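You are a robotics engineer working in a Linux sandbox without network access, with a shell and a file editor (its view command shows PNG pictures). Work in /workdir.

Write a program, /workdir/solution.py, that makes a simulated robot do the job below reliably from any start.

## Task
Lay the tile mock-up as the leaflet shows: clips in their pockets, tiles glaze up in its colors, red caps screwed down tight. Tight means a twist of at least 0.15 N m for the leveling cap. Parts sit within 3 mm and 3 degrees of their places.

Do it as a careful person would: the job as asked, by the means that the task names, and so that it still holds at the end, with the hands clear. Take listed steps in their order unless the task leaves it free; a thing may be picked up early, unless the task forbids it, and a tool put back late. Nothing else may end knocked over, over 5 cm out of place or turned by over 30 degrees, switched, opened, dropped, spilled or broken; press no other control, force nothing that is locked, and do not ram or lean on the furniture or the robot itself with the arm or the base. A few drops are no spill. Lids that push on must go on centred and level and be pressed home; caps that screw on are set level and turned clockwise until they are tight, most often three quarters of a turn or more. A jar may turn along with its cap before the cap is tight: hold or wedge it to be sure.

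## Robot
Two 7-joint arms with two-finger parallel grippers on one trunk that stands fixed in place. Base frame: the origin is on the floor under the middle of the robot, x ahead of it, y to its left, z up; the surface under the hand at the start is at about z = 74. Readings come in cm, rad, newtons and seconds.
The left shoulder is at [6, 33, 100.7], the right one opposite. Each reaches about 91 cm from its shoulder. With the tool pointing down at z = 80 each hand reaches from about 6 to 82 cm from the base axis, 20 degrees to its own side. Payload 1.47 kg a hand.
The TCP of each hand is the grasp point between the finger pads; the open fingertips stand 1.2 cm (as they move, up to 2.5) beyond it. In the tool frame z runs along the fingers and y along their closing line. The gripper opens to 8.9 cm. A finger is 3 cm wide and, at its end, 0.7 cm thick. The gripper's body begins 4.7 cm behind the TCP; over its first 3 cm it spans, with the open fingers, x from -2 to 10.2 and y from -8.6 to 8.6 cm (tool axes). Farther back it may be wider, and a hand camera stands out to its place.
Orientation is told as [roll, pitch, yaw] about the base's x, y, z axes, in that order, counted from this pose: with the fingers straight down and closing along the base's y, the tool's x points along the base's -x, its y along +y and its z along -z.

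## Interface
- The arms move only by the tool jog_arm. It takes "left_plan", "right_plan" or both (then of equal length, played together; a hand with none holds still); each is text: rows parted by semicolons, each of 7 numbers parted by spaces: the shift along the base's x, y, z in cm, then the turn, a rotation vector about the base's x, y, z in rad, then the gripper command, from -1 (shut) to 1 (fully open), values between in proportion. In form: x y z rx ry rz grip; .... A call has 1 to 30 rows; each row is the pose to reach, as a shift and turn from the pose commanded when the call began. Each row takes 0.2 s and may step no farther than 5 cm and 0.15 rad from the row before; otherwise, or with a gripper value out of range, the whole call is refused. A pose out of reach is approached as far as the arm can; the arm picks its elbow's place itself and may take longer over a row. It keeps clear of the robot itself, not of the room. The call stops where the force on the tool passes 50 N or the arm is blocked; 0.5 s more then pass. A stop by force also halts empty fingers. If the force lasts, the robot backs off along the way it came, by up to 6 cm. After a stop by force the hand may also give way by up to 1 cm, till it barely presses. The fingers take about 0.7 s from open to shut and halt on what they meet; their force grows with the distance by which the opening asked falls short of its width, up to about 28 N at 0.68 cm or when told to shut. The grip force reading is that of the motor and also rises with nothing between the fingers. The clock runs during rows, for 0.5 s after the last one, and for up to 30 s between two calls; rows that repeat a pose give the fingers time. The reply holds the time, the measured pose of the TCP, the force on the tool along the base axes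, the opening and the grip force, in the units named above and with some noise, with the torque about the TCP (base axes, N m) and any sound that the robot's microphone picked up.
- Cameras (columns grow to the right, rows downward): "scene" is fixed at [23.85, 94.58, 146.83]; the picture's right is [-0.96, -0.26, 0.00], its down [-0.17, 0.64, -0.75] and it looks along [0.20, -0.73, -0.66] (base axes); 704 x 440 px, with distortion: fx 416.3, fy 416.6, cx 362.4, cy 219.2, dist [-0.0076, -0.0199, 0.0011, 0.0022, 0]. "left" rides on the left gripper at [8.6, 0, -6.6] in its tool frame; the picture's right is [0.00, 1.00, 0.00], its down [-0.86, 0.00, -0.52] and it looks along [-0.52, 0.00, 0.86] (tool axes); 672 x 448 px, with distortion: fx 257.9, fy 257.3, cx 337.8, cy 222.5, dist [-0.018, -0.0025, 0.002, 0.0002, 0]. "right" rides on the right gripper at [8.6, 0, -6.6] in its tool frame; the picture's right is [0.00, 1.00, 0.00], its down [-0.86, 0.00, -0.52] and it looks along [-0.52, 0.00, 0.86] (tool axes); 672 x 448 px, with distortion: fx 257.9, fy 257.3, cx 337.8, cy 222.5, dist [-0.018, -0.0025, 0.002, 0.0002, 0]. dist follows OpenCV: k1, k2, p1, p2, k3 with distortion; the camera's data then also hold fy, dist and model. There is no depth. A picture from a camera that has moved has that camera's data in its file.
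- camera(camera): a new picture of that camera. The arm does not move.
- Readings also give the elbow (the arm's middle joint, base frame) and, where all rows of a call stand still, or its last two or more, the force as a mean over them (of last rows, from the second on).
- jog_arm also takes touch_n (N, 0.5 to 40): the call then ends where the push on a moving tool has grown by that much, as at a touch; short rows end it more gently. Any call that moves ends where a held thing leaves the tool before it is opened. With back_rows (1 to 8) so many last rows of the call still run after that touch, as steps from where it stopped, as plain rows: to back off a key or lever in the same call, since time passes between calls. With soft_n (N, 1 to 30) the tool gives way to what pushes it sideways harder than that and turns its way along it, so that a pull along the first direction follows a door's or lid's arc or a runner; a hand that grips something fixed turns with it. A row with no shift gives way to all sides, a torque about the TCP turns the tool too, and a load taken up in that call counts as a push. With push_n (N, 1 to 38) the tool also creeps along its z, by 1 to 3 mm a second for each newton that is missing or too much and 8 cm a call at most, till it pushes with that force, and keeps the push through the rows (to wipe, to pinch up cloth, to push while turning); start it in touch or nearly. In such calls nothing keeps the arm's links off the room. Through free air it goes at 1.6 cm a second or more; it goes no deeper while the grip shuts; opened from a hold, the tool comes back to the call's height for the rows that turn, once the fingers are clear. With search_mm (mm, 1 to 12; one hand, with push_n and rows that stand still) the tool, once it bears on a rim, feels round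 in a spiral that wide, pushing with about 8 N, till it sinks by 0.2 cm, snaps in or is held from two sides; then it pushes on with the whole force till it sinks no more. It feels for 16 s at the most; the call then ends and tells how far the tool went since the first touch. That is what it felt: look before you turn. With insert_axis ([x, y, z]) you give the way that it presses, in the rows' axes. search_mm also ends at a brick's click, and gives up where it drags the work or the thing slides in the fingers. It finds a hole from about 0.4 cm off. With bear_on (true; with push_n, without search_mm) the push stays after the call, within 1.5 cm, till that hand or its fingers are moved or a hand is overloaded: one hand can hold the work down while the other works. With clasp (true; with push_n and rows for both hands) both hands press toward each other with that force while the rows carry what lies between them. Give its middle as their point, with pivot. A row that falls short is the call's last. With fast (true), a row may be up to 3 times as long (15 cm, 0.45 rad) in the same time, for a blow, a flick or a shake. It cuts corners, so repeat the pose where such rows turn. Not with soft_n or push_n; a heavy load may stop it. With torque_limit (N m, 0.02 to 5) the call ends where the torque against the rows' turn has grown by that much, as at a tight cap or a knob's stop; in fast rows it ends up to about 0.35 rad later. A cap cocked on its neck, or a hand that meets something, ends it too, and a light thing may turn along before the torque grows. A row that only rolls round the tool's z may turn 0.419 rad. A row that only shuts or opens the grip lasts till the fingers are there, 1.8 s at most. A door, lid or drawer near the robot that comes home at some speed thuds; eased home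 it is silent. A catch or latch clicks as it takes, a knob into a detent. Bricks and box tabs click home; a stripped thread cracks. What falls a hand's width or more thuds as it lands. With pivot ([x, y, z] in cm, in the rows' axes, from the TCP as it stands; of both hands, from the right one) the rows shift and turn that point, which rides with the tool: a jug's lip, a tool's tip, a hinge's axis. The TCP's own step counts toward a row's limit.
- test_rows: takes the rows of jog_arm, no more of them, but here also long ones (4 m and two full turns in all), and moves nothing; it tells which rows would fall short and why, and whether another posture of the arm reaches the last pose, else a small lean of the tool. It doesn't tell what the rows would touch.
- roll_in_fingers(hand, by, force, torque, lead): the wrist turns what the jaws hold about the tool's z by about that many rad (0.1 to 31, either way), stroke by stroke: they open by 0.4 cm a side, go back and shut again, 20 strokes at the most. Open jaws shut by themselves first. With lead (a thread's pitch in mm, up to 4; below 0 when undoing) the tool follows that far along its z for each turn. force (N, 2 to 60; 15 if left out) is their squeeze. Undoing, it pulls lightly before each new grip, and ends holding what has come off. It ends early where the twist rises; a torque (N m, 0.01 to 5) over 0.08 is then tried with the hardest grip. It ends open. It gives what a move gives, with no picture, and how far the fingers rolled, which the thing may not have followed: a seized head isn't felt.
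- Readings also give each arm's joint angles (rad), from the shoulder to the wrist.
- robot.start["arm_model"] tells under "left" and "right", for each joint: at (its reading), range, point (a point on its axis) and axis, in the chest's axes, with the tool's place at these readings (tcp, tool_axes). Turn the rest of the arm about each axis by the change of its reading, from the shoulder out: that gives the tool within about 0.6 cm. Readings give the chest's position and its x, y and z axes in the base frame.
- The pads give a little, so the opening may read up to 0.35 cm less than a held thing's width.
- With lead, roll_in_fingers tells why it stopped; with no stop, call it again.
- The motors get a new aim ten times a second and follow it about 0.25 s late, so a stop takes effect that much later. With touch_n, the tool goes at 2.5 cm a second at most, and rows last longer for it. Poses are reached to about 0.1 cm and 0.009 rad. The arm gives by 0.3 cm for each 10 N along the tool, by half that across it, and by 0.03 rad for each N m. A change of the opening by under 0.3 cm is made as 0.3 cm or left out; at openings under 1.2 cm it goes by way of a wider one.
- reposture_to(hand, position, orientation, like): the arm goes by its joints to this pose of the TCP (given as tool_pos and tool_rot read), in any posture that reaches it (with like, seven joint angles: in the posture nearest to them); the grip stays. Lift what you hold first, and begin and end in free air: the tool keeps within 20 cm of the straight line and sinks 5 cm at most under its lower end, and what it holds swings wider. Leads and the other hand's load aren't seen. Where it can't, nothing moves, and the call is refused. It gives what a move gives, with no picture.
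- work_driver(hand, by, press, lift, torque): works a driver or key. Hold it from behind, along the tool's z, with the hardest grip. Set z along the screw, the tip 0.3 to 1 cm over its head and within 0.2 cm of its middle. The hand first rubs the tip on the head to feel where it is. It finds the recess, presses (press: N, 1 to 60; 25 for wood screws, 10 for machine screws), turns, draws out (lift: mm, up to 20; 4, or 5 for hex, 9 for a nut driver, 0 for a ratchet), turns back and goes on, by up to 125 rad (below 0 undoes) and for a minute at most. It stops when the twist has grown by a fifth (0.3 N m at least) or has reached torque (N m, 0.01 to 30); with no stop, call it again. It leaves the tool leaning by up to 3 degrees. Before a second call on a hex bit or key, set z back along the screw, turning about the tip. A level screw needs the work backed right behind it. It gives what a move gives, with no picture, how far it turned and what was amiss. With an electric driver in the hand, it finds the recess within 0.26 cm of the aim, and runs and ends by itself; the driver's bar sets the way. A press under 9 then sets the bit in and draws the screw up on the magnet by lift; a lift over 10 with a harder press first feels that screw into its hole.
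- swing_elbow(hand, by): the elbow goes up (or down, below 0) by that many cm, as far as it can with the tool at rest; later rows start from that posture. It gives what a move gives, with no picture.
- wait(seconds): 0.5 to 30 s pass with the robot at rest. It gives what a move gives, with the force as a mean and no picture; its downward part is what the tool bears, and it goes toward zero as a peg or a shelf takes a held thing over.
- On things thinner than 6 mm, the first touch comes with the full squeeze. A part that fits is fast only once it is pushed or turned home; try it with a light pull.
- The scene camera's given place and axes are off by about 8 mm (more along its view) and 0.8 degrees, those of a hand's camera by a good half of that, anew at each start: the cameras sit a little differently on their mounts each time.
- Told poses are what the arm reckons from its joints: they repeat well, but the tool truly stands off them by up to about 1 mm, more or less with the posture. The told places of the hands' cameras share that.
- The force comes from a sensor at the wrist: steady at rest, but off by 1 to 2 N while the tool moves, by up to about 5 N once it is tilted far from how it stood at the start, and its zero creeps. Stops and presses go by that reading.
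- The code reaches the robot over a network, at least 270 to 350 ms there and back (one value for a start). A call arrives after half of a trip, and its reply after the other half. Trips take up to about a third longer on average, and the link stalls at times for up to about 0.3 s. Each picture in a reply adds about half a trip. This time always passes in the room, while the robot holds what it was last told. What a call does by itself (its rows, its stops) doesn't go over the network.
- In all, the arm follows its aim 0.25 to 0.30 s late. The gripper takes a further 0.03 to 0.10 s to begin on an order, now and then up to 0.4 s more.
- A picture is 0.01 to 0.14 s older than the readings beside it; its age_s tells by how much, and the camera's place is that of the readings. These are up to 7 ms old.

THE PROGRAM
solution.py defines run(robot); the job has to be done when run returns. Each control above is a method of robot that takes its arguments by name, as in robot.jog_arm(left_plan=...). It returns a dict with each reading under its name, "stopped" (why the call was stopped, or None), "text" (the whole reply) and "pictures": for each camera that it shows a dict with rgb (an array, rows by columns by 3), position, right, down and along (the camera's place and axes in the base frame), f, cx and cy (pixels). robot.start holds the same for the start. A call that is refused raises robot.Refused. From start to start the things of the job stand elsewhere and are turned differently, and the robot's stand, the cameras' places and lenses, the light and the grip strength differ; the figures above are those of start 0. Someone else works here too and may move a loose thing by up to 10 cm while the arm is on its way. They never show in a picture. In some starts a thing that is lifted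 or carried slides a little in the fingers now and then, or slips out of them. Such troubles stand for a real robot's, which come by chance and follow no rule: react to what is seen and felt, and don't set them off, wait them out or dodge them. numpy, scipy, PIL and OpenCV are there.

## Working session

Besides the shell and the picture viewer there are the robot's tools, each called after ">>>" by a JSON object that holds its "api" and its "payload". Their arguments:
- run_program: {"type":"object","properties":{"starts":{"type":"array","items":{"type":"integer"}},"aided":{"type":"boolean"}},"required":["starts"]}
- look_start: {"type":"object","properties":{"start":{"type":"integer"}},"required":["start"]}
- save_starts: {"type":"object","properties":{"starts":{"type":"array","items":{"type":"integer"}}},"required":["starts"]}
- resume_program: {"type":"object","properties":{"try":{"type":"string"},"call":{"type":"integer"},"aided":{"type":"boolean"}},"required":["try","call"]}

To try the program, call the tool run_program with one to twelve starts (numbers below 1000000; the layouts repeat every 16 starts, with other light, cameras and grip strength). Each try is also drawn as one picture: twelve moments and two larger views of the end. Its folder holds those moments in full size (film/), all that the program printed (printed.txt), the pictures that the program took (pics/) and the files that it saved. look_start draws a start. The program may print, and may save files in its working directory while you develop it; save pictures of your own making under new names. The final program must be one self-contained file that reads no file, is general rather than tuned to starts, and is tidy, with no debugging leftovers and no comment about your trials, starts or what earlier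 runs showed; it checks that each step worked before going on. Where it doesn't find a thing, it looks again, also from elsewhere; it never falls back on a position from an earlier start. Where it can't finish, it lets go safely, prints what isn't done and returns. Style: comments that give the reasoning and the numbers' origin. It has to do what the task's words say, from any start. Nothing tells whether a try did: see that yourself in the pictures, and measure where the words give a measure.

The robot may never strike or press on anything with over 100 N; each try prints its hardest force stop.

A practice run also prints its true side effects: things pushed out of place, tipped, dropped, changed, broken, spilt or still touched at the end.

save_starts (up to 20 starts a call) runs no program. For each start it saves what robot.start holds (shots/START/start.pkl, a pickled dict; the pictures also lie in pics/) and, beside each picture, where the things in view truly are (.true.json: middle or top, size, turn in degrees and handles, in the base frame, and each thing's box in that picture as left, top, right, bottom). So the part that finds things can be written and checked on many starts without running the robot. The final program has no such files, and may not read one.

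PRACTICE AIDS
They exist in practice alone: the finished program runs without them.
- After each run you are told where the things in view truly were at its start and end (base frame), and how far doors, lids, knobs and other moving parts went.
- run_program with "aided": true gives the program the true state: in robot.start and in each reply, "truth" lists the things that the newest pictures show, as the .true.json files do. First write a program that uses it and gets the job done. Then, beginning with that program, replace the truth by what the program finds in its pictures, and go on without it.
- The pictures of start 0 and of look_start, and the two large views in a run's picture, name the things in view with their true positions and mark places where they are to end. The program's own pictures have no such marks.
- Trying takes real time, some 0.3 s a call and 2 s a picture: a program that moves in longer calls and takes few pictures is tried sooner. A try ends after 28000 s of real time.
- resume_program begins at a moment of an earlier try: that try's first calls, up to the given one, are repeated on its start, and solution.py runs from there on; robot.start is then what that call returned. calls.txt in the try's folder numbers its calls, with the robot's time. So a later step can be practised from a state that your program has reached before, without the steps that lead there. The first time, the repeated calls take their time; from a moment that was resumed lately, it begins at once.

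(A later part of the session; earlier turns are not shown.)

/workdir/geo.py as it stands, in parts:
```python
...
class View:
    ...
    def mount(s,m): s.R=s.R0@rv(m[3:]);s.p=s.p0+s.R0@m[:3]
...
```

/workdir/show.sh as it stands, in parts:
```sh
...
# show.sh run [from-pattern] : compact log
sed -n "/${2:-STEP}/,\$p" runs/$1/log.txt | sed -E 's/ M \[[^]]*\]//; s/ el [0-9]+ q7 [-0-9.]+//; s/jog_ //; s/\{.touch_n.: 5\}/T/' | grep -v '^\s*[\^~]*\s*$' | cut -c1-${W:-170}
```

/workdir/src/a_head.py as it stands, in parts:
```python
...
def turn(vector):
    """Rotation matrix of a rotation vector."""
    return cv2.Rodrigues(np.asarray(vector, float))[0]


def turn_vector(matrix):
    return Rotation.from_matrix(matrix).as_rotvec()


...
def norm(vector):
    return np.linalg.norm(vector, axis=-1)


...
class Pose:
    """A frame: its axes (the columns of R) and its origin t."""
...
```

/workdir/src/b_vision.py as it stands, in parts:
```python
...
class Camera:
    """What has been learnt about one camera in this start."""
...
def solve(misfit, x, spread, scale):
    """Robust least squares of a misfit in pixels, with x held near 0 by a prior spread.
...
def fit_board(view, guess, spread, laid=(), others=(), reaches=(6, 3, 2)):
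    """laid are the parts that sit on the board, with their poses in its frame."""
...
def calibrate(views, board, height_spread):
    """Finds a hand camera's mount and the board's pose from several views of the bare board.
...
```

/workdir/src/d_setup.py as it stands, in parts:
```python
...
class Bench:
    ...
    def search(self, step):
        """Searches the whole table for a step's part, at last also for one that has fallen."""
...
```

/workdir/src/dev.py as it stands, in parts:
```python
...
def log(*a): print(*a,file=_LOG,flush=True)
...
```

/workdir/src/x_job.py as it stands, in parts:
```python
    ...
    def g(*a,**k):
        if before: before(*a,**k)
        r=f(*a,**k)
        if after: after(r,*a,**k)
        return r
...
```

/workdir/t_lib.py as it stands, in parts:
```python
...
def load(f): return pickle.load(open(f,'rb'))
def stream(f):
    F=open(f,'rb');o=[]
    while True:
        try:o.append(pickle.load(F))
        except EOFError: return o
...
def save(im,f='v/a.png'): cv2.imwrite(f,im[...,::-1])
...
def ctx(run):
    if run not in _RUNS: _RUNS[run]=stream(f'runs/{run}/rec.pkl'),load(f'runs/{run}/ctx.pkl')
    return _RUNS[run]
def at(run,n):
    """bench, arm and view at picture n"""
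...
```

```bash
cd /workdir; cat > t_fk.py <<'EOF'
from t_lib import *
class K:
    def __init__(s,start,side):
        m=start['arm_model'][side];s.q0=np.array(m['at']);s.p=np.array(m['point']);s.a=np.array(m['axis']);s.T=Pose(m['tcp'],np.array(m['tool_axes']).T);s.C=Pose(start['chest position'],np.array(start['chest axes'],float).T);s.lim=np.array(m['range'])
    def fk(s,q):
        M=Pose()
        for p,a,d in zip(s.p,s.a,q-s.q0):
            R=turn(a*d);M=M*Pose(p-R@p,R)
        return s.C*M*s.T
    def err(s,q,g): f=s.fk(q);return np.r_[(g.t-f.t)/30,turn_vector(g.R@f.R.T)]
    def ik(s,q,g,n=6):
        for _ in range(n):
            e=s.err(q,g);J=np.stack([(e-s.err(q+1e-4*d,g))/1e-4 for d in np.eye(7)],1);q=np.clip(q+J.T@np.linalg.solve(J@J.T+1e-4*np.eye(6),e),*s.lim.T)
        return q
    def go(s,q,g):
        a=s.fk(q);r=turn_vector(g.R@a.R.T)
        for k in np.linspace(0,1,15)[1:]: q=s.ik(q,Pose(a.t+k*(g.t-a.t),turn(k*r)@a.R),2)
        return q
    def dev(s,a,b):
        P=np.array([s.fk(a+k*(b-a)).t for k in np.linspace(0,1,21)]);L=np.linspace(P[0],P[-1],21)
        return min(P[0,2],P[-1,2])-P[:,2].min(),norm(P[:,None]-L).min(1).max()
if __name__=='__main__':
  cases=[]
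  for d in sorted(glob.glob('runs/025_*')):
    S=stream(d+'/rec.pkl')
    for n,(name,kw,r) in enumerate(S):
        last=n==len(S)-1 and d[-2:] in('27','29')
        if name=='reposture_to' or last:
            side=kw.get('hand') or ('left' if d[-2:]=='27' else 'right');k=n-1+last
            while side+'_joint angles' not in S[k][2]: k-=1
            q=np.array(S[k][2][side+'_joint angles']);M=K(S[0][2],side);g=M.fk(q);sg=1 if side=='left' else -1
            q1=M.ik(np.array([-.29,-.56,0,2.5,0,1.2,q[6]]),g,20) if last else np.array(r[side+'_joint angles'])
            out=[]
            for rad,h in((44,24),(46,32),(50,30),(42,40)):
                g2=Pose(np.r_[6+rad*.96,sg*(33+rad*.28),74+h],g.R);qa=M.go(q,g2);qb=M.ik(np.array([-.29,0,0,2,0,1.2,q[6]]),g2,20);out.append('%.0f/%.0f'%M.dev(qa,qb))
            print(d[-2:],n,side[0],'REF'*last,q.round(1),q1.round(1),'sink %.1f dev %.1f'%M.dev(q,q1),out)
EOF
python3 t_fk.py
```

```text
18 68 r  [ 2.   0.8 -2.4  2.5  0.5  1.3 -0.5] [-0.3 -0.6 -0.   2.5 -0.   1.2  0. ] sink 16.4 dev 17.9 ['7/7', '5/5', '0/5', '9/9']
18 147 l  [ 0.7 -0.8 -0.8  2.5 -0.6  1.4  1.6] [-0.3 -0.6  0.   2.5  0.   1.2  1. ] sink 0.0 dev 2.8 ['0/5', '0/4', '0/8', '0/4']
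18 297 r  [-2.3  1.   2.3  2.5 -0.7  1.5  1.2] [-0.3 -0.6  0.   2.5  0.   1.2  0.5] sink 16.9 dev 19.0 ['12/12', '11/11', '8/9', '12/12']
19 31 r  [ 0.7 -0.8 -0.8  2.5 -0.6  1.4 -0.2] [-0.3 -0.6  0.   2.5  0.   1.2 -0.7] sink 0.0 dev 2.7 ['0/4', '0/4', '0/7', '0/3']
20 30 r  [ 0.7 -0.8 -0.8  2.5 -0.6  1.4 -0.3] [-0.3 -0.6 -0.   2.5 -0.   1.2 -0.8] sink 0.0 dev 2.5 ['0/4', '0/4', '0/7', '0/3']
20 179 r  [-2.3  0.9  2.3  2.5 -0.6  1.4 -0.2] [-0.3 -0.6 -0.   2.5 -0.   1.2 -0.8] sink 16.9 dev 18.8 ['11/11', '9/9', '7/7', '11/11']
22 90 l  [-0.8 -0.6  0.5  2.5  0.3  1.2 -1.3] [-0.3 -0.6  0.   2.5  0.   1.2 -1. ] sink 0.0 dev 0.6 ['0/0', '0/0', '0/0', '0/0']
22 205 r  [ 1.4 -1.6 -0.9  2.4 -1.   2.1  1.5] [-0.3 -0.5 -0.   2.5 -0.   1.2  0.5] sink 0.0 dev 11.1 ['0/21', '0/22', '0/26', '0/17']
22 231 r  [-0.8 -0.6  0.4  2.5  0.3  1.2  0.3] [-0.3 -0.6  0.   2.5  0.   1.2  0.6] sink 0.0 dev 0.4 ['0/0', '0/0', '0/0', '0/0']
24 30 r  [ 0.7 -0.8 -0.8  2.5 -0.5  1.4 -0.2] [-0.3 -0.6 -0.   2.5 -0.   1.2 -0.8] sink 0.0 dev 2.3 ['0/4', '0/3', '0/7', '0/3']
24 256 l  [ 0.8 -1.  -0.9  2.5 -0.7  1.5 -0.3] [-0.3 -0.6  0.   2.5  0.   1.2 -0.9] sink 0.0 dev 3.8 ['0/8', '0/8', '0/12', '0/6']
24 309 l  [-2.2  1.1  2.2  2.4 -0.8  1.6 -0.3] [-0.3 -0.6  0.   2.5 -0.   1.2 -1. ] sink 17.0 dev 19.5 ['13/15', '12/13', '10/11', '13/14']
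25 2 r  [-0.8 -0.6  0.4  2.5  0.3  1.2  0.8] [-0.3 -0.6  0.   2.5  0.   1.2  1. ] sink 0.0 dev 0.5 ['0/0', '0/0', '0/0', '0/0']
25 31 r  [-0.9 -0.6  0.5  2.5  0.3  1.3 -1.3] [-0.3 -0.6  0.   2.5 -0.   1.2 -1. ] sink 0.0 dev 0.8 ['0/0', '0/0', '0/0', '0/1']
25 232 r  [ 0.7 -0.8 -0.8  2.5 -0.6  1.4  1. ] [-0.3 -0.6  0.   2.5 -0.   1.2  0.5] sink 0.0 dev 2.7 ['0/5', '0/4', '0/8', '0/3']
26 31 r  [ 0.7 -0.8 -0.8  2.5 -0.6  1.4 -0.1] [-0.3 -0.6 -0.   2.5 -0.   1.2 -0.6] sink 0.0 dev 2.5 ['0/4', '0/4', '0/7', '0/3']
26 171 l  [ 0.7 -0.9 -0.8  2.5 -0.6  1.4 -0.4] [-0.3 -0.6  0.   2.5  0.   1.2 -1. ] sink 0.0 dev 2.9 ['0/5', '0/5', '0/8', '0/4']
27 31 r  [ 0.7 -0.8 -0.8  2.5 -0.6  1.4 -0.1] [-0.3 -0.6 -0.   2.5 -0.   1.2 -0.7] sink 0.0 dev 2.5 ['0/4', '0/3', '0/6', '0/3']
27 292 l REF [-2.6  0.8  2.4  2.5 -0.5  1.3  0.4] [-0.2 -0.5 -0.1  2.5 -0.   1.2 -0. ] sink 16.3 dev 17.7 ['6/6', '4/4', '0/6', '8/8']
28 56 r  [ 2.   0.8 -2.5  2.5  0.5  1.3 -0.5] [-0.3 -0.6 -0.   2.5 -0.   1.2  0. ] sink 16.7 dev 18.2 ['7/7', '5/5', '0/5', '9/9']
28 147 r  [-2.4  0.9  2.4  2.5 -0.6  1.4 -0.5] [-0.3 -0.6 -0.   2.5  0.   1.2 -1. ] sink 16.7 dev 18.4 ['9/9', '7/7', '4/4', '10/10']
28 155 l  [ 0.9 -1.  -0.9  2.5 -0.7  1.5  1.6] [-0.3 -0.6  0.   2.5  0.   1.2  1. ] sink 0.0 dev 3.8 ['0/8', '0/8', '0/12', '0/6']
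29 56 r REF [ 2.1  0.7 -2.6  2.5  0.4  1.3 -0.6] [-0.4 -0.6  0.1  2.5  0.   1.2 -0.2] sink 16.4 dev 17.7 ['5/5', '4/4', '0/4', '8/8']
31 68 r  [ 0.8 -0.9 -0.8  2.5 -0.6  1.4 -0.2] [-0.3 -0.6 -0.   2.5 -0.   1.2 -0.8] sink 0.0 dev 3.0 ['0/6', '0/6', '0/9', '0/4']
31 89 r  [-2.5  0.8  2.4  2.5 -0.5  1.3 -0.3] [-0.3 -0.6 -0.   2.5 -0.   1.2 -0.7] sink 16.5 dev 18.1 ['7/7', '5/5', '0/5', '9/9']
31 105 l  [-2.3  0.9  2.3  2.5 -0.6  1.4 -0.3] [-0.3 -0.6  0.   2.5  0.   1.2 -0.9] sink 16.8 dev 18.8 ['11/11', '10/10', '7/7', '11/12']
t7 159 r  [ 0.7 -0.8 -0.8  2.5 -0.6  1.4  1. ] [-0.3 -0.6  0.   2.5  0.   1.2  0.4] sink 0.0 dev 2.7 ['0/5', '0/4', '0/7', '0/3']
```

```bash
cd /workdir; cat > seg.sh <<'EOF'
#!/bin/bash
# seg.sh RUN FROM TO
awk -v a=$2 -v b=$3 '/^  #/{n=substr($1,2)+0} n>=a&&n<=b' runs/$1/log.txt | sed -E 's/ M \[[^]]*\]//; s/ el [0-9]+ q7 [-0-9.]+//; s/jog_ //; s/\{.touch_n.: 5\}/T/' | grep -v ' camera ' | cut -c1-${W:-160}
EOF
chmod +x seg.sh; ./seg.sh 025_start18 145 153; echo; ./seg.sh 025_start18 159 166;  echo; ./seg.sh 025_start18 266 273; echo; ./seg.sh 025_start7 222 229; echo;  ./seg.sh 025_start28 294 301
```

```text
   board (60.96 8.67 75.41 y-91.3 t0.0) [ 0.11 -0.2  -0.02] r[0.  0.  0.1] sh0.99 n419/422
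   board (60.95 8.72 75.41 y-91.3 t0.0) [-0.05 -0.01 -0.02] r[ 0.  0. -0.] sh0.99 n433/436
   board (60.89 8.63 75.45 y-91.2 t0.0) [ 0.1  -0.05  0.01] r[0.  0.  0.1] sh0.98 n401/410
   place 0 clip [ 0.01  0.04 -0.  ] r[1.2 0.3 0.1] ap0.06 sh1.00 n82/82
   place 1 clip [ 0.05  0.05 -0.03] r[ 0.5 -0.3 -0. ] ap0.09 sh1.00 n93/93
   place 2 clip [0.01 0.06 0.01] r[ 0.4 -0.5  0. ] ap0.08 sh1.00 n73/73
   place 3 clip [-0.05  0.06 -0.03] r[-0.4 -0.3  0.2] ap0.10 sh1.00 n98/98
HUNT yellow False
   laid [0, 1, 2, 3] loose te(42.19 33.51 74.03 y14.1 t0.0) s0.89; or(38.32 -42.24 74.03 y14.3 t0.0) s0.98; te(39.48 42.74 74.03 y1.8 t0.0) s0.94; te(67.57 44.1
STEP 4 yellow [-11.625   8.25    0.   ] call 145 cpu 31
MOVE CARRY c0.09 right yellow w7.2 lean0.00 c0.00 ye(72.32 -18.53 74.03 y155.6 t0.0) s0.67; -> (56.74 -13.57 74.03 y-0.0 t0.0)
  #146 314s l  [36.03, 41.96, 98.01] [-0.002, 0.002, -1.85] F [0.7, -0.1, 0.2] w 8.88  
  #147 317s repo l {'position': [36.01, 41.98, 98.03382758791837], 'like': [-0.2914567944778671, -0.56, 0, 2.5, 0, 1.2, 1.0], 'orientation': [0.0, 0.0, -1.85013
  #148 320s r  [72.18, -18.48, 81.12] [-0.002, -0.004, -1.993] F [-0.5, 0.7, -0.4] w 8.81  
   seen ye(72.74 -18.38 74.03 y155.4 t0.0) s0.96; op8.8 lift0.00 c0.09
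  #150 324s r T [72.71, -18.34, 75.88] [0.0, -0.002, -1.993] F [-0.3, 0.7, -0.1] w 8.81  
  #151 326s r  [72.74, -18.33, 75.92] [0.0, -0.002, -2.0] F [-0.5, 0.9, -0.1] w 7.25  
  #153 328s r  [72.67, -18.31, 81.88] [0.0, -0.002, -2.002] F [-0.1, 1.1, -0.4] w 4.49 STOP {'stopped in row 2 (right hand)': 'the held thing left the tool; the
SETBACK Astray a yellow tile slipped out of the fingers in take rise move follow check_load
LOOKOVER [ 72.7 -18.3  81.9] yellow

   board (61.10 8.62 75.44 y-91.2 t0.0) [-0.   0.2  0. ] r[0.  0.  0.1] sh1.00 n8/8
   board (61.17 8.71 75.41 y-91.4 t0.0) [-0.09  0.27 -0.03] r[ 0.   0.  -0.2] sh0.98 n190/193
   board (61.17 8.62 75.40 y-91.4 t0.0) [ 0.08  0.   -0.04] r[0. 0. 0.] sh0.98 n52/53
HUNT yellow ye(72.33 -19.08 74.03 y-30.4 t0.0) s1.00;
   place 1 clip [ 0.02  0.03 -0.01] r[ 0.6 -0.5 -0.4] ap0.06 sh1.00 n86/86
   laid [0, 1, 2, 3] loose te(42.19 33.51 74.03 y14.1 t0.0) s0.89; or(38.32 -42.24 74.03 y14.3 t0.0) s0.98; te(39.48 42.74 74.03 y1.8 t0.0) s0.94; te(67.57 44.1
MOVE CARRY c0.01 right yellow w7.2 lean0.00 c0.00 ye(58.67 -29.33 74.03 y89.9 t0.0) s0.95; -> (56.74 -13.57 74.03 y-0.0 t0.0)
  #160 344s r  [58.7, -29.28, 81.26] [-0.002, 0.005, 3.14] F [-0.6, 1.0, -0.2] w 8.88  
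   seen ye(58.67 -29.53 74.03 y90.6 t0.0) s0.68; op8.8 lift0.00 c0.01
  #162 348s r T [58.67, -29.51, 75.95] [0.0, 0.0, -3.129] F [-0.5, 0.9, -0.1] w 8.88  
  #163 350s r  [58.66, -29.51, 75.97] [0.0, 0.0, -3.129] F [-0.7, 1.1, -0.1] w 7.29  
  #165 352s r  [58.61, -29.53, 81.95] [0.0, 0.0, -3.129] F [-0.6, 0.7, -0.9] w 7.25  
PUT (56.74 -13.57 74.03 y-0.0 t0.0)
  #166 355s r  [56.76, -13.57, 82.0] [0.0, -0.002, -1.569] F [-0.5, 0.5, -0.9] w 7.25  

  #266 537s r  [57.98, 20.48, 81.86] [-0.004, 0.253, 3.122] F [-1.3, 0.6, -0.1] w 8.07  
   board (61.17 8.78 75.44 y-91.3 t0.0) [0.01 0.03 0.01] r[ 0.  0. -0.] sh0.81 n256/315
   place 9 orange [-0.02  0.13  0.04] r[ 1.6 -1.3  0.6] ap0.26 sh0.99 n68/69
STEP 10 yellow [11.625 -2.75   0.   ] call 267 cpu 43
MOVE CARRY c2.13 right yellow w7.2 lean0.00 c0.00 ye(71.87 -19.11 74.03 y149.8 t0.0) s0.61; -> (58.17 -2.78 75.43 y-91.3 t0.0)
  #268 541s r  [71.92, -19.17, 81.26] [-0.005, -0.002, -2.096] F [-0.8, 0.8, 0.0] w 8.88  
   seen ye(72.34 -19.02 74.03 y149.7 t0.0) s0.96; op8.8 lift0.00 c0.08
  #270 545s r T [72.39, -19.04, 75.93] [-0.005, -0.002, -2.096] F [-0.9, 0.8, 0.0] w 8.88  
  #271 547s r  [72.38, -19.03, 75.97] [-0.005, -0.002, -2.096] F [-0.9, 1.1, -0.1] w 7.25  
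  #273 549s r  [72.4, -18.95, 82.0] [-0.002, 0.002, -2.096] F [-0.8, 0.7, -0.1] w 2.55 STOP {'stopped in row 3 (right hand)': 'the held thing left the tool; the
SETBACK Astray a yellow tile slipped out of the fingers in take rise move follow check_load
LOOKOVER [ 72.4 -19.   82. ] yellow

   board (42.82 -0.09 75.42 y-90.4 t0.0) [-0.    0.01  0.04] r[ 0.   0.  -0.1] sh0.81 n214/263
   place 9 orange [ 0.07 -0.01 -0.01] r[ 2.1  0.4 -0.3] ap0.16 sh0.97 n67/69
STEP 10 yellow [11.625 -2.75   0.   ] call 222 cpu 37
MOVE CARRY c1.88 left yellow w7.2 lean0.00 c0.00 ye(61.89 11.10 73.98 y166.4 t0.0) s0.78; -> (40.00 -11.69 75.38 y-90.4 t0.0)
  #223 428s r  [35.95, -42.09, 97.94] [0.004, 0.0, 1.927] F [0.5, 0.6, -0.6] w 8.07  
  #224 432s l  [61.91, 11.11, 81.14] [0.013, -0.003, 1.335] F [0.5, 0.1, 0.3] w 8.85  
   seen ye(61.90 10.85 73.98 y166.4 t0.0) s0.95; op8.8 lift0.00 c0.14
  #226 436s l T [61.88, 10.91, 75.8] [0.011, -0.002, 1.337] F [0.3, 0.0, -0.2] w 8.85  
  #227 437s l  [61.88, 10.9, 75.85] [0.007, -0.002, 1.328] F [0.2, 0.0, -0.5] w 7.29  
  #229 440s l  [61.85, 10.88, 81.83] [0.009, -0.002, 1.33] F [0.6, 0.0, -0.2] w 2.4 STOP {'stopped in row 2 (left hand)': 'the held thing left the tool; the com
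SETBACK Astray a yellow tile slipped out of the fingers in take rise move follow check_load
LOOKOVER [61.8 10.9 81.8] yellow

  #294 621s r  [61.95, -9.69, 82.02] [0.0, 0.122, -3.115] F [0.4, 0.7, 0.4] w 8.08  
   board (58.89 1.89 75.71 y91.7 t0.0) [ 0.03  0.01 -0.  ] r[ 0.   0.  -0.1] sh0.80 n299/373
   place 9 orange [ 0.02  0.09 -0.1 ] r[-0.5  0.5  0.9] ap0.22 sh0.99 n67/68
STEP 10 yellow [11.625 -2.75   0.   ] call 295 cpu 67
MOVE CARRY c2.00 right yellow w7.2 lean0.12 c0.44 ye(78.07 -40.69 74.31 y135.3 t0.0) s0.92; -> (61.30 13.59 75.71 y91.7 t0.0)
  #296 625s r  [77.54, -41.33, 81.78] [0.0, 0.117, -2.354] F [0.3, 0.4, 0.2] w 8.88  
   seen ye(78.16 -40.90 74.31 y135.6 t0.0) s0.87; op8.8 lift0.00 c0.09
  #298 628s r T [77.67, -41.51, 76.49] [0.0, 0.119, -2.351] F [0.3, 0.7, 1.0] w 8.88  
  #299 631s r  [77.64, -41.5, 76.5] [0.0, 0.119, -2.346] F [0.2, 0.9, 0.5] w 7.28  
  #301 633s r  [77.68, -41.5, 82.63] [0.003, 0.122, -2.347] F [0.3, 0.5, 0.6] w 0.0 STOP {'stopped in row 3 (right hand)': 'the held thing left the tool; the co
SETBACK Astray a yellow tile slipped out of the fingers in take rise move follow check_load
LOOKOVER [ 77.7 -41.5  82.6] yellow
```

```bash
cd /workdir; W=130 ./seg.sh 025_start28 0 58; for r in runs/025_*; do grep -m1 SETUP $r/log.txt | cut -c1-42; done | tr '\n' ' '
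```

```text
   SPOT (58.96 2.36 74.97 y91.5 t0.2) sh0.95 n412/434
  #1 8s r  [35.95, -41.97, 98.02] [-0.002, -0.004, -2.438] F [-0.5, 0.3, 0.5] w 8.88  
  #2 10s l  [54.97, 6.33, 91.08] [-0.002, 0.099, 0.745] F [0.0, -0.3, 0.3] w 8.88  
  #4 13s l  [52.0, 11.36, 88.02] [0.002, 0.403, 1.808] F [-0.1, -0.4, -0.8] w 8.88  
  #6 16s l  [57.95, 4.29, 90.99] [0.001, 0.302, 2.938] F [-0.1, 0.2, -0.3] w 8.88  
  #8 19s l  [52.99, 5.32, 87.05] [0.0, 0.353, -2.37] F [-0.4, 0.7, 0.1] w 8.88  
  #10 24s l  [50.4, 1.63, 83.64] [0.004, -0.001, 1.595] F [-0.1, 0.3, 0.3] w 0.0  
  #11 30s l T [50.47, 1.71, 77.85] [0.005, -0.001, 1.597] F [-0.3, 0.3, 1.2] w 0.0 STOP 
  #12 32s l T [50.48, 1.69, 77.85] [0.004, -0.001, 1.597] F [-0.1, 0.2, 0.5] w 0.0 STOP 
  #13 33s l  [50.46, 1.77, 82.26] [-0.005, 0.0, 1.597] F [0.1, -0.2, -0.2] w 0.0  
  #15 38s l  [36.04, 41.94, 97.98] [-0.002, 0.004, 2.503] F [0.4, 0.2, 0.0] w 0.0  
  #16 42s r  [54.68, -2.03, 91.08] [-0.003, 0.1, -0.683] F [-0.1, 0.2, 0.1] w 8.88  
  #18 45s r  [51.62, -7.11, 88.08] [-0.007, 0.398, -1.729] F [-0.5, 0.3, 0.1] w 8.88  
  #20 48s r  [57.63, -0.11, 91.07] [0.0, 0.3, -2.878] F [-0.4, 0.0, 0.3] w 8.88  
  #22 51s r  [52.64, -1.11, 87.08] [-0.004, 0.347, 2.435] F [-0.1, -0.1, 0.7] w 8.88  
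  #24 56s r  [50.56, 1.98, 83.69] [-0.004, -0.007, -1.545] F [-0.2, 0.3, 0.4] w 0.0  
  #25 62s r T [50.63, 1.88, 78.14] [-0.002, -0.007, -1.546] F [-0.7, -0.2, 1.2] w 0.0 STOP 
  #26 63s r T [50.65, 1.91, 78.14] [-0.002, -0.007, -1.546] F [-0.4, 0.0, 0.4] w 0.0 STOP 
  #27 65s r  [50.61, 1.93, 82.31] [-0.006, 0.002, -1.546] F [-0.4, 0.2, 0.1] w 0.0  
  #29 69s r  [35.82, -41.99, 98.31] [-0.001, 0.005, -2.496] F [-0.3, 0.6, 0.5] w 0.0  
  #30 73s l  [58.22, -0.24, 108.22] [-0.005, 0.9, -3.142] F [-0.1, 1.3, -1.3] w 8.88  
  #32 78s l  [50.98, 33.01, 102.35] [-0.002, 0.652, -3.138] F [-0.5, 1.3, -0.8] w 8.88  
  #34 83s l  [36.01, 41.96, 98.29] [-0.003, 0.002, -2.852] F [-0.2, 0.2, -0.2] w 8.88  
  #35 85s r  [50.9, -33.05, 102.34] [0.007, 0.653, -3.14] F [-0.2, 0.1, 0.8] w 8.84  
  #37 90s r  [35.9, -41.96, 98.28] [-0.002, 0.012, 2.85] F [-0.1, 0.6, 0.5] w 8.84  
  #38 91s l  [39.03, 32.95, 96.32] [-0.002, 0.201, -3.14] F [-0.5, 1.2, 0.4] w 8.88  
  #40 95s l  [35.97, 42.09, 98.31] [0.003, 0.005, -2.849] F [-0.3, 0.1, 0.2] w 8.88  
  #41 96s r  [38.88, -32.98, 96.34] [0.0, 0.206, -3.14] F [-0.2, 0.2, 0.5] w 8.84  
  #43 99s r  [35.95, -42.05, 98.34] [-0.004, 0.009, 2.85] F [-0.2, 0.2, 0.8] w 8.84  
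  #44 105s l  [50.0, 24.11, 100.24] [-0.002, 0.005, 0.745] F [-0.5, 0.1, 0.6] w 8.88  
  #46 111s l  [35.89, 41.98, 98.27] [-0.002, 0.007, 2.436] F [-0.7, 0.4, 0.4] w 8.88  
  #47 116s r  [50.04, -24.03, 100.3] [-0.002, 0.007, -0.74] F [0.0, 0.6, 0.4] w 8.84  
  #49 121s r  [35.91, -42.01, 98.29] [0.003, 0.011, -2.431] F [0.4, 0.4, 0.9] w 8.84  
  #50 124s l  [69.94, 33.02, 94.23] [-0.004, 0.55, 3.142] F [-0.5, 0.9, -0.4] w 8.88  
  #52 129s l  [35.92, 42.08, 98.22] [0.002, 0.007, -2.847] F [-0.2, 0.7, 0.2] w 8.88  
  #53 131s r  [69.92, -33.02, 94.33] [0.005, 0.553, -3.14] F [-0.2, -0.1, 1.0] w 8.84  
  #55 136s r  [35.93, -42.01, 98.32] [0.0, 0.014, 2.85] F [-0.1, 0.0, 0.7] w 8.84  
  #56 140s repo r {'position': [35.980000000000004, -42.0, 98.31099156386573], 'like': [-0.29145679447786704, -0.56, 0, 2.5, 0, 1.
  #57 142s l  [52.94, 50.24, 96.31] [0.003, 0.454, -1.984] F [0.1, 1.3, -0.2] w 8.88  
SETUP (61.16 8.83 75.43 y-91.4 t0.0) te(42 SETUP (47.90 15.17 75.38 y-89.8 t0.0) te(3 SETUP (50.91 4.59 75.43 y83.4 t0.0) ye(56. SETUP (59.78 14.81 75.42 y-88.2 t0.0) te(7 SETUP (43.75 6.04 75.42 y-89.8 t0.0) or(43 SETUP (57.92 0.22 75.46 y-92.0 t0.0) wh(84 SETUP (55.66 14.97 75.41 y-99.1 t0.0) wh(6 SETUP (44.52 18.23 75.39 y-87.9 t0.0) or(6 SETUP (58.80 2.18 75.71 y91.9 t0.0) cl(79. SETUP (55.77 9.53 75.37 y-86.5 t0.0) wh(80 SETUP (42.89 10.20 75.49 y-89.4 t0.0) ca(6 SETUP (42.94 -0.10 75.38 y-90.3 t0.0) ca(2 
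```

```bash
cd /workdir; python3 - <<'EOF'
from t_lib import *
S=stream('runs/025_start28/rec.pkl')
for n in (11,12,25,26):
    r=S[n][2];sd='left' if n<20 else 'right';print(n,r['clock'],r['stopped'],r[sd+'_moment'],r[sd+'_gripper_force'],r[sd+'_joint angles'],S[n][1][sd+'_plan'].split(';')[-1],len(S[n][1][sd+'_plan'].split(';')))
print(S[25][2]['text'][:600])
for d in sorted(glob.glob('runs/025_*')):
    import re
    L=[l for l in open(d+'/log.txt').readlines()[:60] if 'touch_n' in l]
    print(d,[re.search(r'\} \[[^,]*, [^,]*, ([0-9.]+)',l).group(1) for l in L])
EOF
grep -m12 'offset\|TRUE' runs/025_start28/log.txt | cut -c1-120
```

```text
11 30.1 stopped in row 27 (left hand): the force on the tool changed by as much as was asked; the commanded pose now lies on the row's line, as far along as the tool got [-0.01, 0.0, 0.0] 16.6 [0.567, 0.51, 0.049, 1.93, -0.035, 0.707, -0.908] 0.0000 0.0000 -6.6000 0.0000 0.0000 0.0000 -1.0000 27
12 31.6 stopped in row 3 (left hand): the force on the tool changed by as much as was asked; the commanded pose now lies on the row's line, as far along as the tool got [-0.03, -0.02, 0.0] 17.6 [0.567, 0.511, 0.049, 1.93, -0.037, 0.707, -0.906] -0.0487 -0.0012 -0.7984 -0.0009 -0.0050 -0.0003 -1.0000 4
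25 62.0 stopped in row 26 (right hand): the force on the tool changed by as much as was asked; the commanded pose now lies on the row's line, as far along as the tool got [-0.01, -0.05, 0.01] 17.0 [1.215, 0.677, -0.63, 1.801, 0.515, 0.84, -1.26] 0.0000 0.0000 -6.6000 0.0000 0.0000 0.0000 -1.0000 27
26 63.4 stopped in row 3 (right hand): the force on the tool changed by as much as was asked; the commanded pose now lies on the row's line, as far along as the tool got [0.01, -0.06, 0.01] 17.0 [1.213, 0.677, -0.628, 1.801, 0.513, 0.84, -1.258] -0.0394 0.0391 -0.9890 0.0071 -0.0018 0.0045 -1.0000 4
clock: 62.0
left_tool_pos: [36.02, 41.93, 97.97]
left_tool_rot: [-0.002, 0.004, 2.503]
left_force: [-0.2, 0.1, 0.1]
left_moment: [-0.02, -0.02, 0.0]
left_width: 0.0
left_gripper_force: 17.1
left_joint angles: [0.03, -0.579, -0.272, 2.51, -0.159, 1.194, -0.78]
left_elbow: [-5.8, 34.81, 128.01]
right_tool_pos: [50.63, 1.88, 78.14]
right_tool_rot: [-0.002, -0.007, -1.546]
right_force: [-0.7, -0.2, 1.2]
right_moment: [-0.01, -0.05, 0.01]
right_width: 0.0
right_gripper_force: 17.0
right_joint angles: [1.215, 0.677, -0.63, 1.801, 0.515, 0.84, -1.26]
right_elbow: [16.5, -13.8, 120.92]
right joints al
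runs/025_start18 ['77.49', '77.8', '77.8', '77.86', '77.86']
runs/025_start19 ['77.87', '77.87', '77.81', '77.81']
runs/025_start20 ['77.89', '77.9', '77.86', '77.86']
runs/025_start22 ['77.81', '77.81', '77.85', '77.85', '78.2']
runs/025_start24 ['77.81', '77.81', '77.85', '77.85']
runs/025_start25 ['77.85', '77.85', '77.89', '77.89', '78.26']
runs/025_start26 ['77.79', '77.79', '77.84', '77.84', '78.28']
runs/025_start27 ['77.83', '77.83', '77.82', '77.82', '78.22', '79.24']
runs/025_start28 ['77.85', '77.85', '78.14', '78.14']
runs/025_start29 ['77.85', '77.85', '77.8', '77.8', '78.3']
runs/025_start31 ['77.83', '77.83', '77.92', '77.92']
runs/025_start7 ['77.84', '77.84', '77.82', '77.81']
   offset [-0.01 -0.04  0.2 ]
   offset [ 0.06 -0.01  0.08]
   offset [0.07 0.04 0.16]
   offset [-0.03 -0.02  0.04]
SETBACK Setback the board isn't where it was in carry set_tile load_offset
   offset [0.01 0.04 0.44]
   offset [0.01 0.01 0.44]
   offset [-0.    0.04  0.56]
   offset [-0.13 -0.01  1.07]
   offset [-0.02 -0.09  0.8 ]
   offset [0.06 0.05 0.37]
   offset [ 0.01 -0.05  0.47]
```

```bash
cd /workdir; python3 - <<'EOF'
from t_lib import *
S=stream('runs/025_start28/rec.pkl')
save(np.vstack([np.hstack([S[n][2]['pictures'][s]['rgb'] for n,s in p]) for p in (((9,'left'),(14,'left')),((23,'right'),(28,'right')))]))
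EOF
grep -n "board (" runs/025_start28/log.txt | head -14 | cut -c1-110; grep MOVE runs/025_start28/log.txt | head -5 | cut -c1-60
```

```text
100:   board (58.76 1.91 75.44 y91.7 t0.0) [-0.26  0.05 -0.27] r[ 0.   0.  -0.1] sh0.98 n308/315
105:   board (58.84 1.94 75.43 y91.6 t0.0) [ 0.02 -0.08 -0.28] r[ 0.   0.  -0.1] sh0.96 n207/215
110:   board (58.77 1.93 75.44 y91.7 t0.0) [-0.01  0.06 -0.27] r[0.  0.  0.1] sh0.97 n296/306
125:   board (58.91 1.99 75.52 y91.8 t0.0) [ 0.06 -0.14 -0.19] r[0.  0.  0.1] sh0.97 n235/242
131:   board (58.95 2.01 75.50 y91.8 t0.0) [ 0.02 -0.04 -0.21] r[0. 0. 0.] sh0.90 n161/178
136:   board (58.94 2.02 75.50 y91.8 t0.0) [ 0.01  0.01 -0.21] r[ 0.  0. -0.] sh0.95 n252/266
149:   board (58.69 1.76 75.51 y91.7 t0.0) [-0.25  0.26 -0.2 ] r[ 0.   0.  -0.1] sh0.98 n250/256
154:   board (58.69 1.75 75.47 y91.7 t0.0) [-0.01 -0.   -0.24] r[0. 0. 0.] sh0.91 n167/183
159:   board (58.70 1.77 75.48 y91.8 t0.0) [ 0.02 -0.   -0.23] r[0. 0. 0.] sh0.91 n228/250
172:   board (58.88 1.81 75.52 y91.7 t0.0) [ 0.03 -0.18 -0.19] r[ 0.  0. -0.] sh0.98 n313/319
177:   board (58.90 1.84 75.52 y91.7 t0.0) [ 0.03 -0.02 -0.19] r[ 0.  0. -0.] sh0.94 n214/227
182:   board (58.87 1.78 75.50 y91.7 t0.0) [-0.05  0.03 -0.21] r[0. 0. 0.] sh0.97 n322/331
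193:   board (58.62 1.86 75.45 y91.4 t0.0) [ 0.09  0.26 -0.26] r[ 0.   0.  -0.3] sh0.98 n413/421
194:   board (58.64 1.89 75.47 y91.4 t0.0) [ 0.03 -0.03 -0.24] r[ 0.   0.  -0.1] sh0.99 n427/431
MOVE CARRY c0.54 right clip w0.4 lean0.00 c0.00 cl(41.16 -32
MOVE CARRY c0.56 right clip w0.4 lean0.00 c0.00 cl(65.90 -50
MOVE CARRY c0.71 right clip w0.4 lean0.12 c0.24 cl(71.64 -26
MOVE CARRY c0.94 right clip w0.4 lean0.25 c0.50 cl(79.75 -29
MOVE CARRY c1.74 right yellow w7.2 lean0.00 c0.00 ye(65.79 -
```

View /workdir/v/a.png

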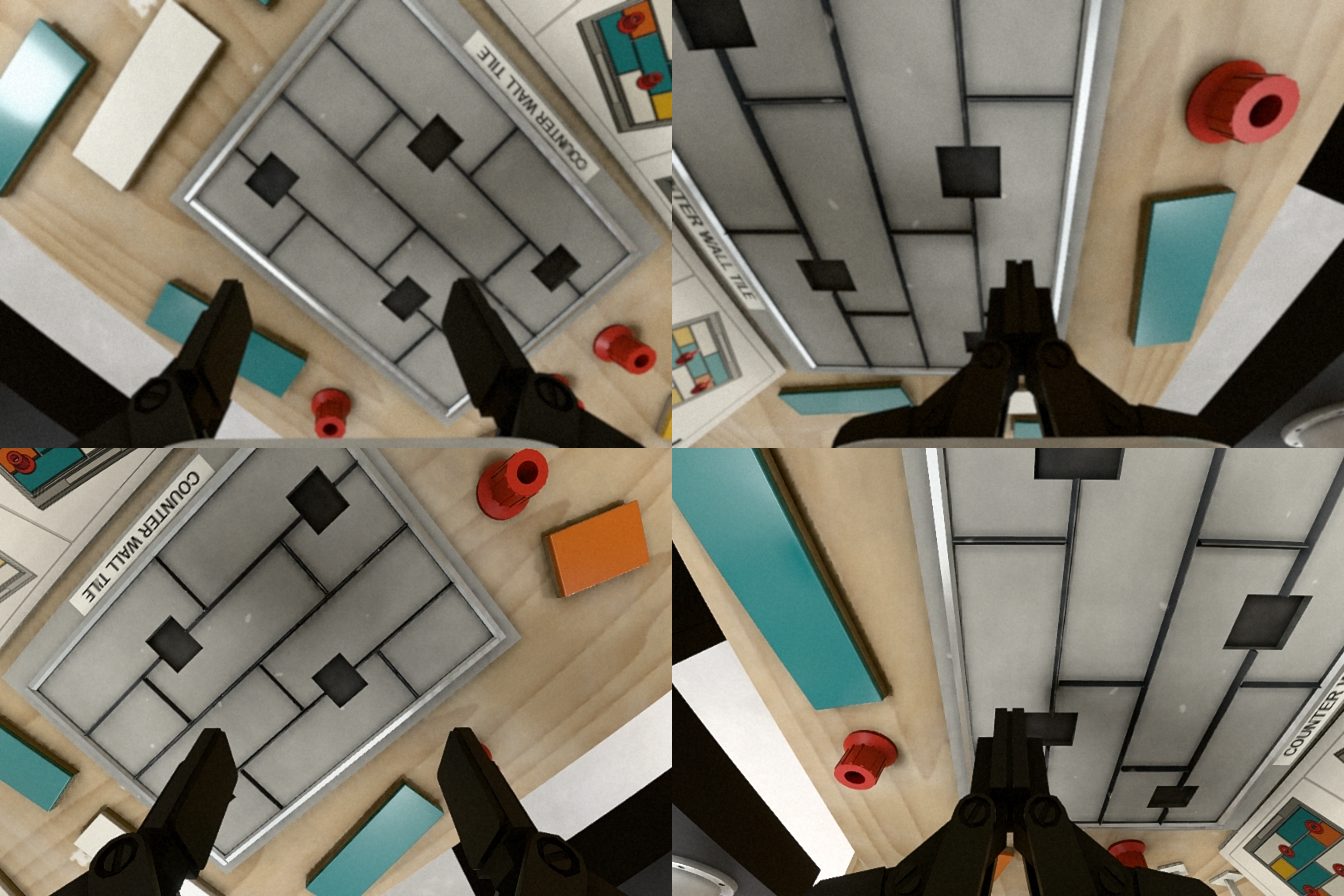

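```bash
cd /workdir; cat > t_cal.py <<'EOF'
from t_lib import *
for d in sys.argv[1:]:
    run=d.split('/')[-1];S,C=ctx(run);st=load(d+'/state0.pkl');out=[]
    for side in('left','right'):
        ns=[n for n,c in C.items() if c['side']==side];k=next(i for i,n in enumerate(ns) if C[n]['caller']=='calibrate_hand');last=ns[k]
        cam=Camera();V=[]
        for n in ns[k-4:k+1]:
            v=at(run,n)[2];v.camera=cam;v.pose=v.told;V.append(v)
        b=Pose(*C[last]['board']);b=calibrate(V[:4],b,1.0)
        if b is None: out.append('none');continue
        f=fit_board(V[4].__class__(S[last][2]['pictures'][side],cam,V[4].tool,V[4].opening),b,(.3,.3,.3,0,0,.01))
        touch=S[last-2][2][side+'_tool_pos'][2]-2.426
        out.append('%s free %.2f view %.2f touch %.2f mount %s->%s q%s'%(side[0],b.t[2],f.pose.t[2],touch,cam.mount[:3].round(2),st['cams'][side][0][:3].round(2),np.round(S[last-2][2][side+'_joint angles'][:3],1)))
    print(run[4:],*out,sep='\n   ')
EOF
python3 t_cal.py runs/025_start28 runs/025_start31 runs/025_start25 runs/025_start20 runs/025_start19
```

```text
start28
   l free 75.22 view 75.24 touch 75.42 mount [-0.38 -0.17 -0.35]->[-0.38 -0.12 -0.55] q[0.6 0.5 0. ]
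   r free 75.32 view 75.27 touch 75.71 mount [-0.   -0.31  0.54]->[-0.03 -0.2   0.17] q[ 1.2  0.7 -0.6]
start31
   l free 75.33 view 75.37 touch 75.40 mount [-0.36  0.42 -0.5 ]->[-0.36  0.45 -0.57] q[ 0.4 -0.1  0.1]
   r free 75.39 view 75.38 touch 75.49 mount [-0.06  0.28 -0.06]->[-0.07  0.31 -0.17] q[ 1.3  0.3 -0.4]
start25
   l free 75.29 view 75.29 touch 75.42 mount [ 0.08 -0.23 -0.33]->[ 0.08 -0.2  -0.46] q[ 0.8  0.4 -0.3]
   r free 75.34 view 75.33 touch 75.46 mount [-0.18 -0.24 -0.03]->[-0.17 -0.21 -0.15] q[-0.3  0.6  0.8]
start20
   l free 75.37 view 75.36 touch 75.47 mount [-0.53 -0.51  0.91]->[-0.53 -0.48  0.81] q[0.5 0.3 0.1]
   r free 75.21 view 75.25 touch 75.43 mount [-0.15 -0.04 -0.85]->[-0.16  0.02 -1.07] q[ 1.3  0.5 -0.7]
start19
   l free 75.24 view 75.26 touch 75.44 mount [ 0.29 -0.43 -0.04]->[ 0.29 -0.38 -0.24] q[ 0.9  0.  -0.6]
   r free 75.26 view 75.25 touch 75.38 mount [-0.04  0.17 -1.26]->[-0.05  0.21 -1.37] q[ 1.4  0.6 -0.6]
```

```bash
cd /workdir; W=140 ./seg.sh 025_start27 207 220 | grep -v '^   place [4-9]'; for r in 24 25 31; do echo $r; awk '/^STEP/{s=$2} /^   board/{if(s!=p){printf "%s:%s,%s ",s,substr($2,2),$3;p=s}}' runs/025_start$r/log.txt; echo; done; grep -h 'search_mm' runs/025_*/log.txt | wc -l; grep -h 'roll' runs/025_*/log.txt | sed -E 's/.*STOP//' | sed -E 's/[0-9.]+/N/g' | sort | uniq -c
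```

```text
  #207 376s r  [42.45, 6.47, 82.65] [0.002, 0.241, -1.527] F [-0.5, -0.2, -0.9] w 5.0  
  #208 378s r T [42.5, 6.41, 79.35] [0.003, 0.241, -1.529] F [-0.4, -0.2, -0.8] w 5.0  
  #209 380s r T [42.22, 6.41, 78.98] [0.002, 0.241, -1.527] F [-0.4, -0.3, -0.4] w 5.0  
   board (44.49 18.19 75.38 y-87.9 t0.0) [ 0.02  0.   -0.02] r[ 0.  0. -0.] sh0.77 n170/220
   offset [0.   0.06 0.9 ]
  #211 381s r  [42.23, 6.41, 78.99] [0.003, 0.241, -1.529] F [-0.1, -0.2, 0.2] w 5.8  
  #212 383s r  [42.21, 6.36, 82.39] [0.003, 0.241, -1.529] F [0.0, 0.0, -0.1] w 5.8  
   board (44.47 18.19 75.37 y-87.8 t0.0) [-0.   -0.02 -0.03] r[0. 0. 0.] sh0.87 n271/311
   place 10 yellow [-0.14  0.04  0.17] r[-0.3  1.3  0.1] ap0.30 sh1.00 n74/74
SETBACK Astray a yellow tile doesn't show in its place in carry set_tile inspect
LOOKOVER [42.2  6.5 75.4] yellow
  #214 387s r  [35.92, -42.02, 98.0] [0.002, -0.002, -2.651] F [-0.4, -0.2, 0.2] w 5.8  
  #215 390s l  [42.21, 6.39, 86.98] [-0.004, 0.094, -1.964] F [0.0, -0.1, -0.1] w 8.88  
  #217 394s l  [42.16, 6.34, 86.96] [-0.002, 0.091, 2.515] F [0.0, -0.2, -0.2] w 8.88  
  #219 398s l  [42.19, 6.36, 87.03] [-0.004, 0.094, 0.714] F [0.1, -0.4, 0.0] w 8.88  
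   board (44.42 18.27 75.41 y-87.8 t0.0) [-0.08 -0.05  0.02] r[ 0.  0. -0.] sh0.89 n292/327
   board (44.45 18.20 75.43 y-87.8 t0.0) [0.06 0.02 0.04] r[0. 0. 0.] sh0.83 n398/477
   board (44.42 18.20 75.39 y-87.8 t0.0) [ 0.   -0.03 -0.  ] r[0.  0.  0.1] sh0.84 n363/431
   place 10 yellow [-0.03  0.1  -0.05] r[ 0.1  0.1 -0.1] ap0.12 sh1.00 n222/222
   place 3 clip [ 0.01  0.05 -0.05] r[-0.6  1.6  0. ] ap0.12 sh1.00 n81/81
   place 10 yellow [-0.03  0.1  -0.05] r[ 0.1  0.1 -0.1] ap0.12 sh1.00 n222/222
   laid [0, 1, 2, 3, 4, 5, 6, 7, 8, 9, 10] loose wh(78.41 57.25 73.99 y136.0 t0.0) s0.91; te(55.76 58.18 73.99 y108.2 t0.0) s0.98; te(41.18 
STEP 11 teal [ 0.   -2.75  0.  ] call 220 cpu 32
MOVE CARRY c2.17 left teal w5.0 lean0.00 c0.00 te(41.18 53.29 73.99 y-0.8 t0.0) s0.96; -> (41.67 18.09 75.39 y-87.8 t0.0)
24
1:43.68,5.93 2:43.74,5.96 3:43.70,5.95 4:43.71,5.92 5:43.71,5.93 6:43.75,6.00 7:43.74,6.02 8:43.72,6.00 9:43.82,6.06 10:43.67,6.00 11:43.79,6.03 12:43.71,6.04 13:43.74,6.02 14:43.72,5.89 15:43.61,5.94 16:43.70,6.01 17:43.69,5.96 
25
1:57.84,-0.02 2:57.74,0.04 3:57.84,0.00 4:57.80,-0.00 5:57.80,-0.03 6:57.63,-0.05 7:57.64,-0.06 8:57.62,-0.07 9:57.73,0.02 10:57.76,-0.05 11:57.66,0.01 12:57.64,-0.03 13:57.62,-0.02 14:57.81,0.05 15:57.84,0.05 16:57.73,0.09 17:57.82,0.04 
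31
1:42.95,9.99 2:43.04,10.26 3:42.84,9.97 4:43.07,9.81 5:42.85,9.79 6:42.94,9.74 7:42.93,9.77 8:42.88,9.75 9:42.98,9.80 10:42.76,9.89 11:42.89,9.82 12:42.92,9.82 13:42.88,9.78 14:42.91,9.86 15:42.77,9.88 16:42.93,9.79 17:42.80,10.00 
5
      1   #N Ns roll r {'by': N, 'force': N, 'torque': N, 'lead': N} [N, N, N] [N, N, N] F [N, N, N] M [-N, N, N] w N el N qN N  {'fingers rolled': N, 'strokes': N}
     40  {'fingers rolled': N, 'strokes': N}
```

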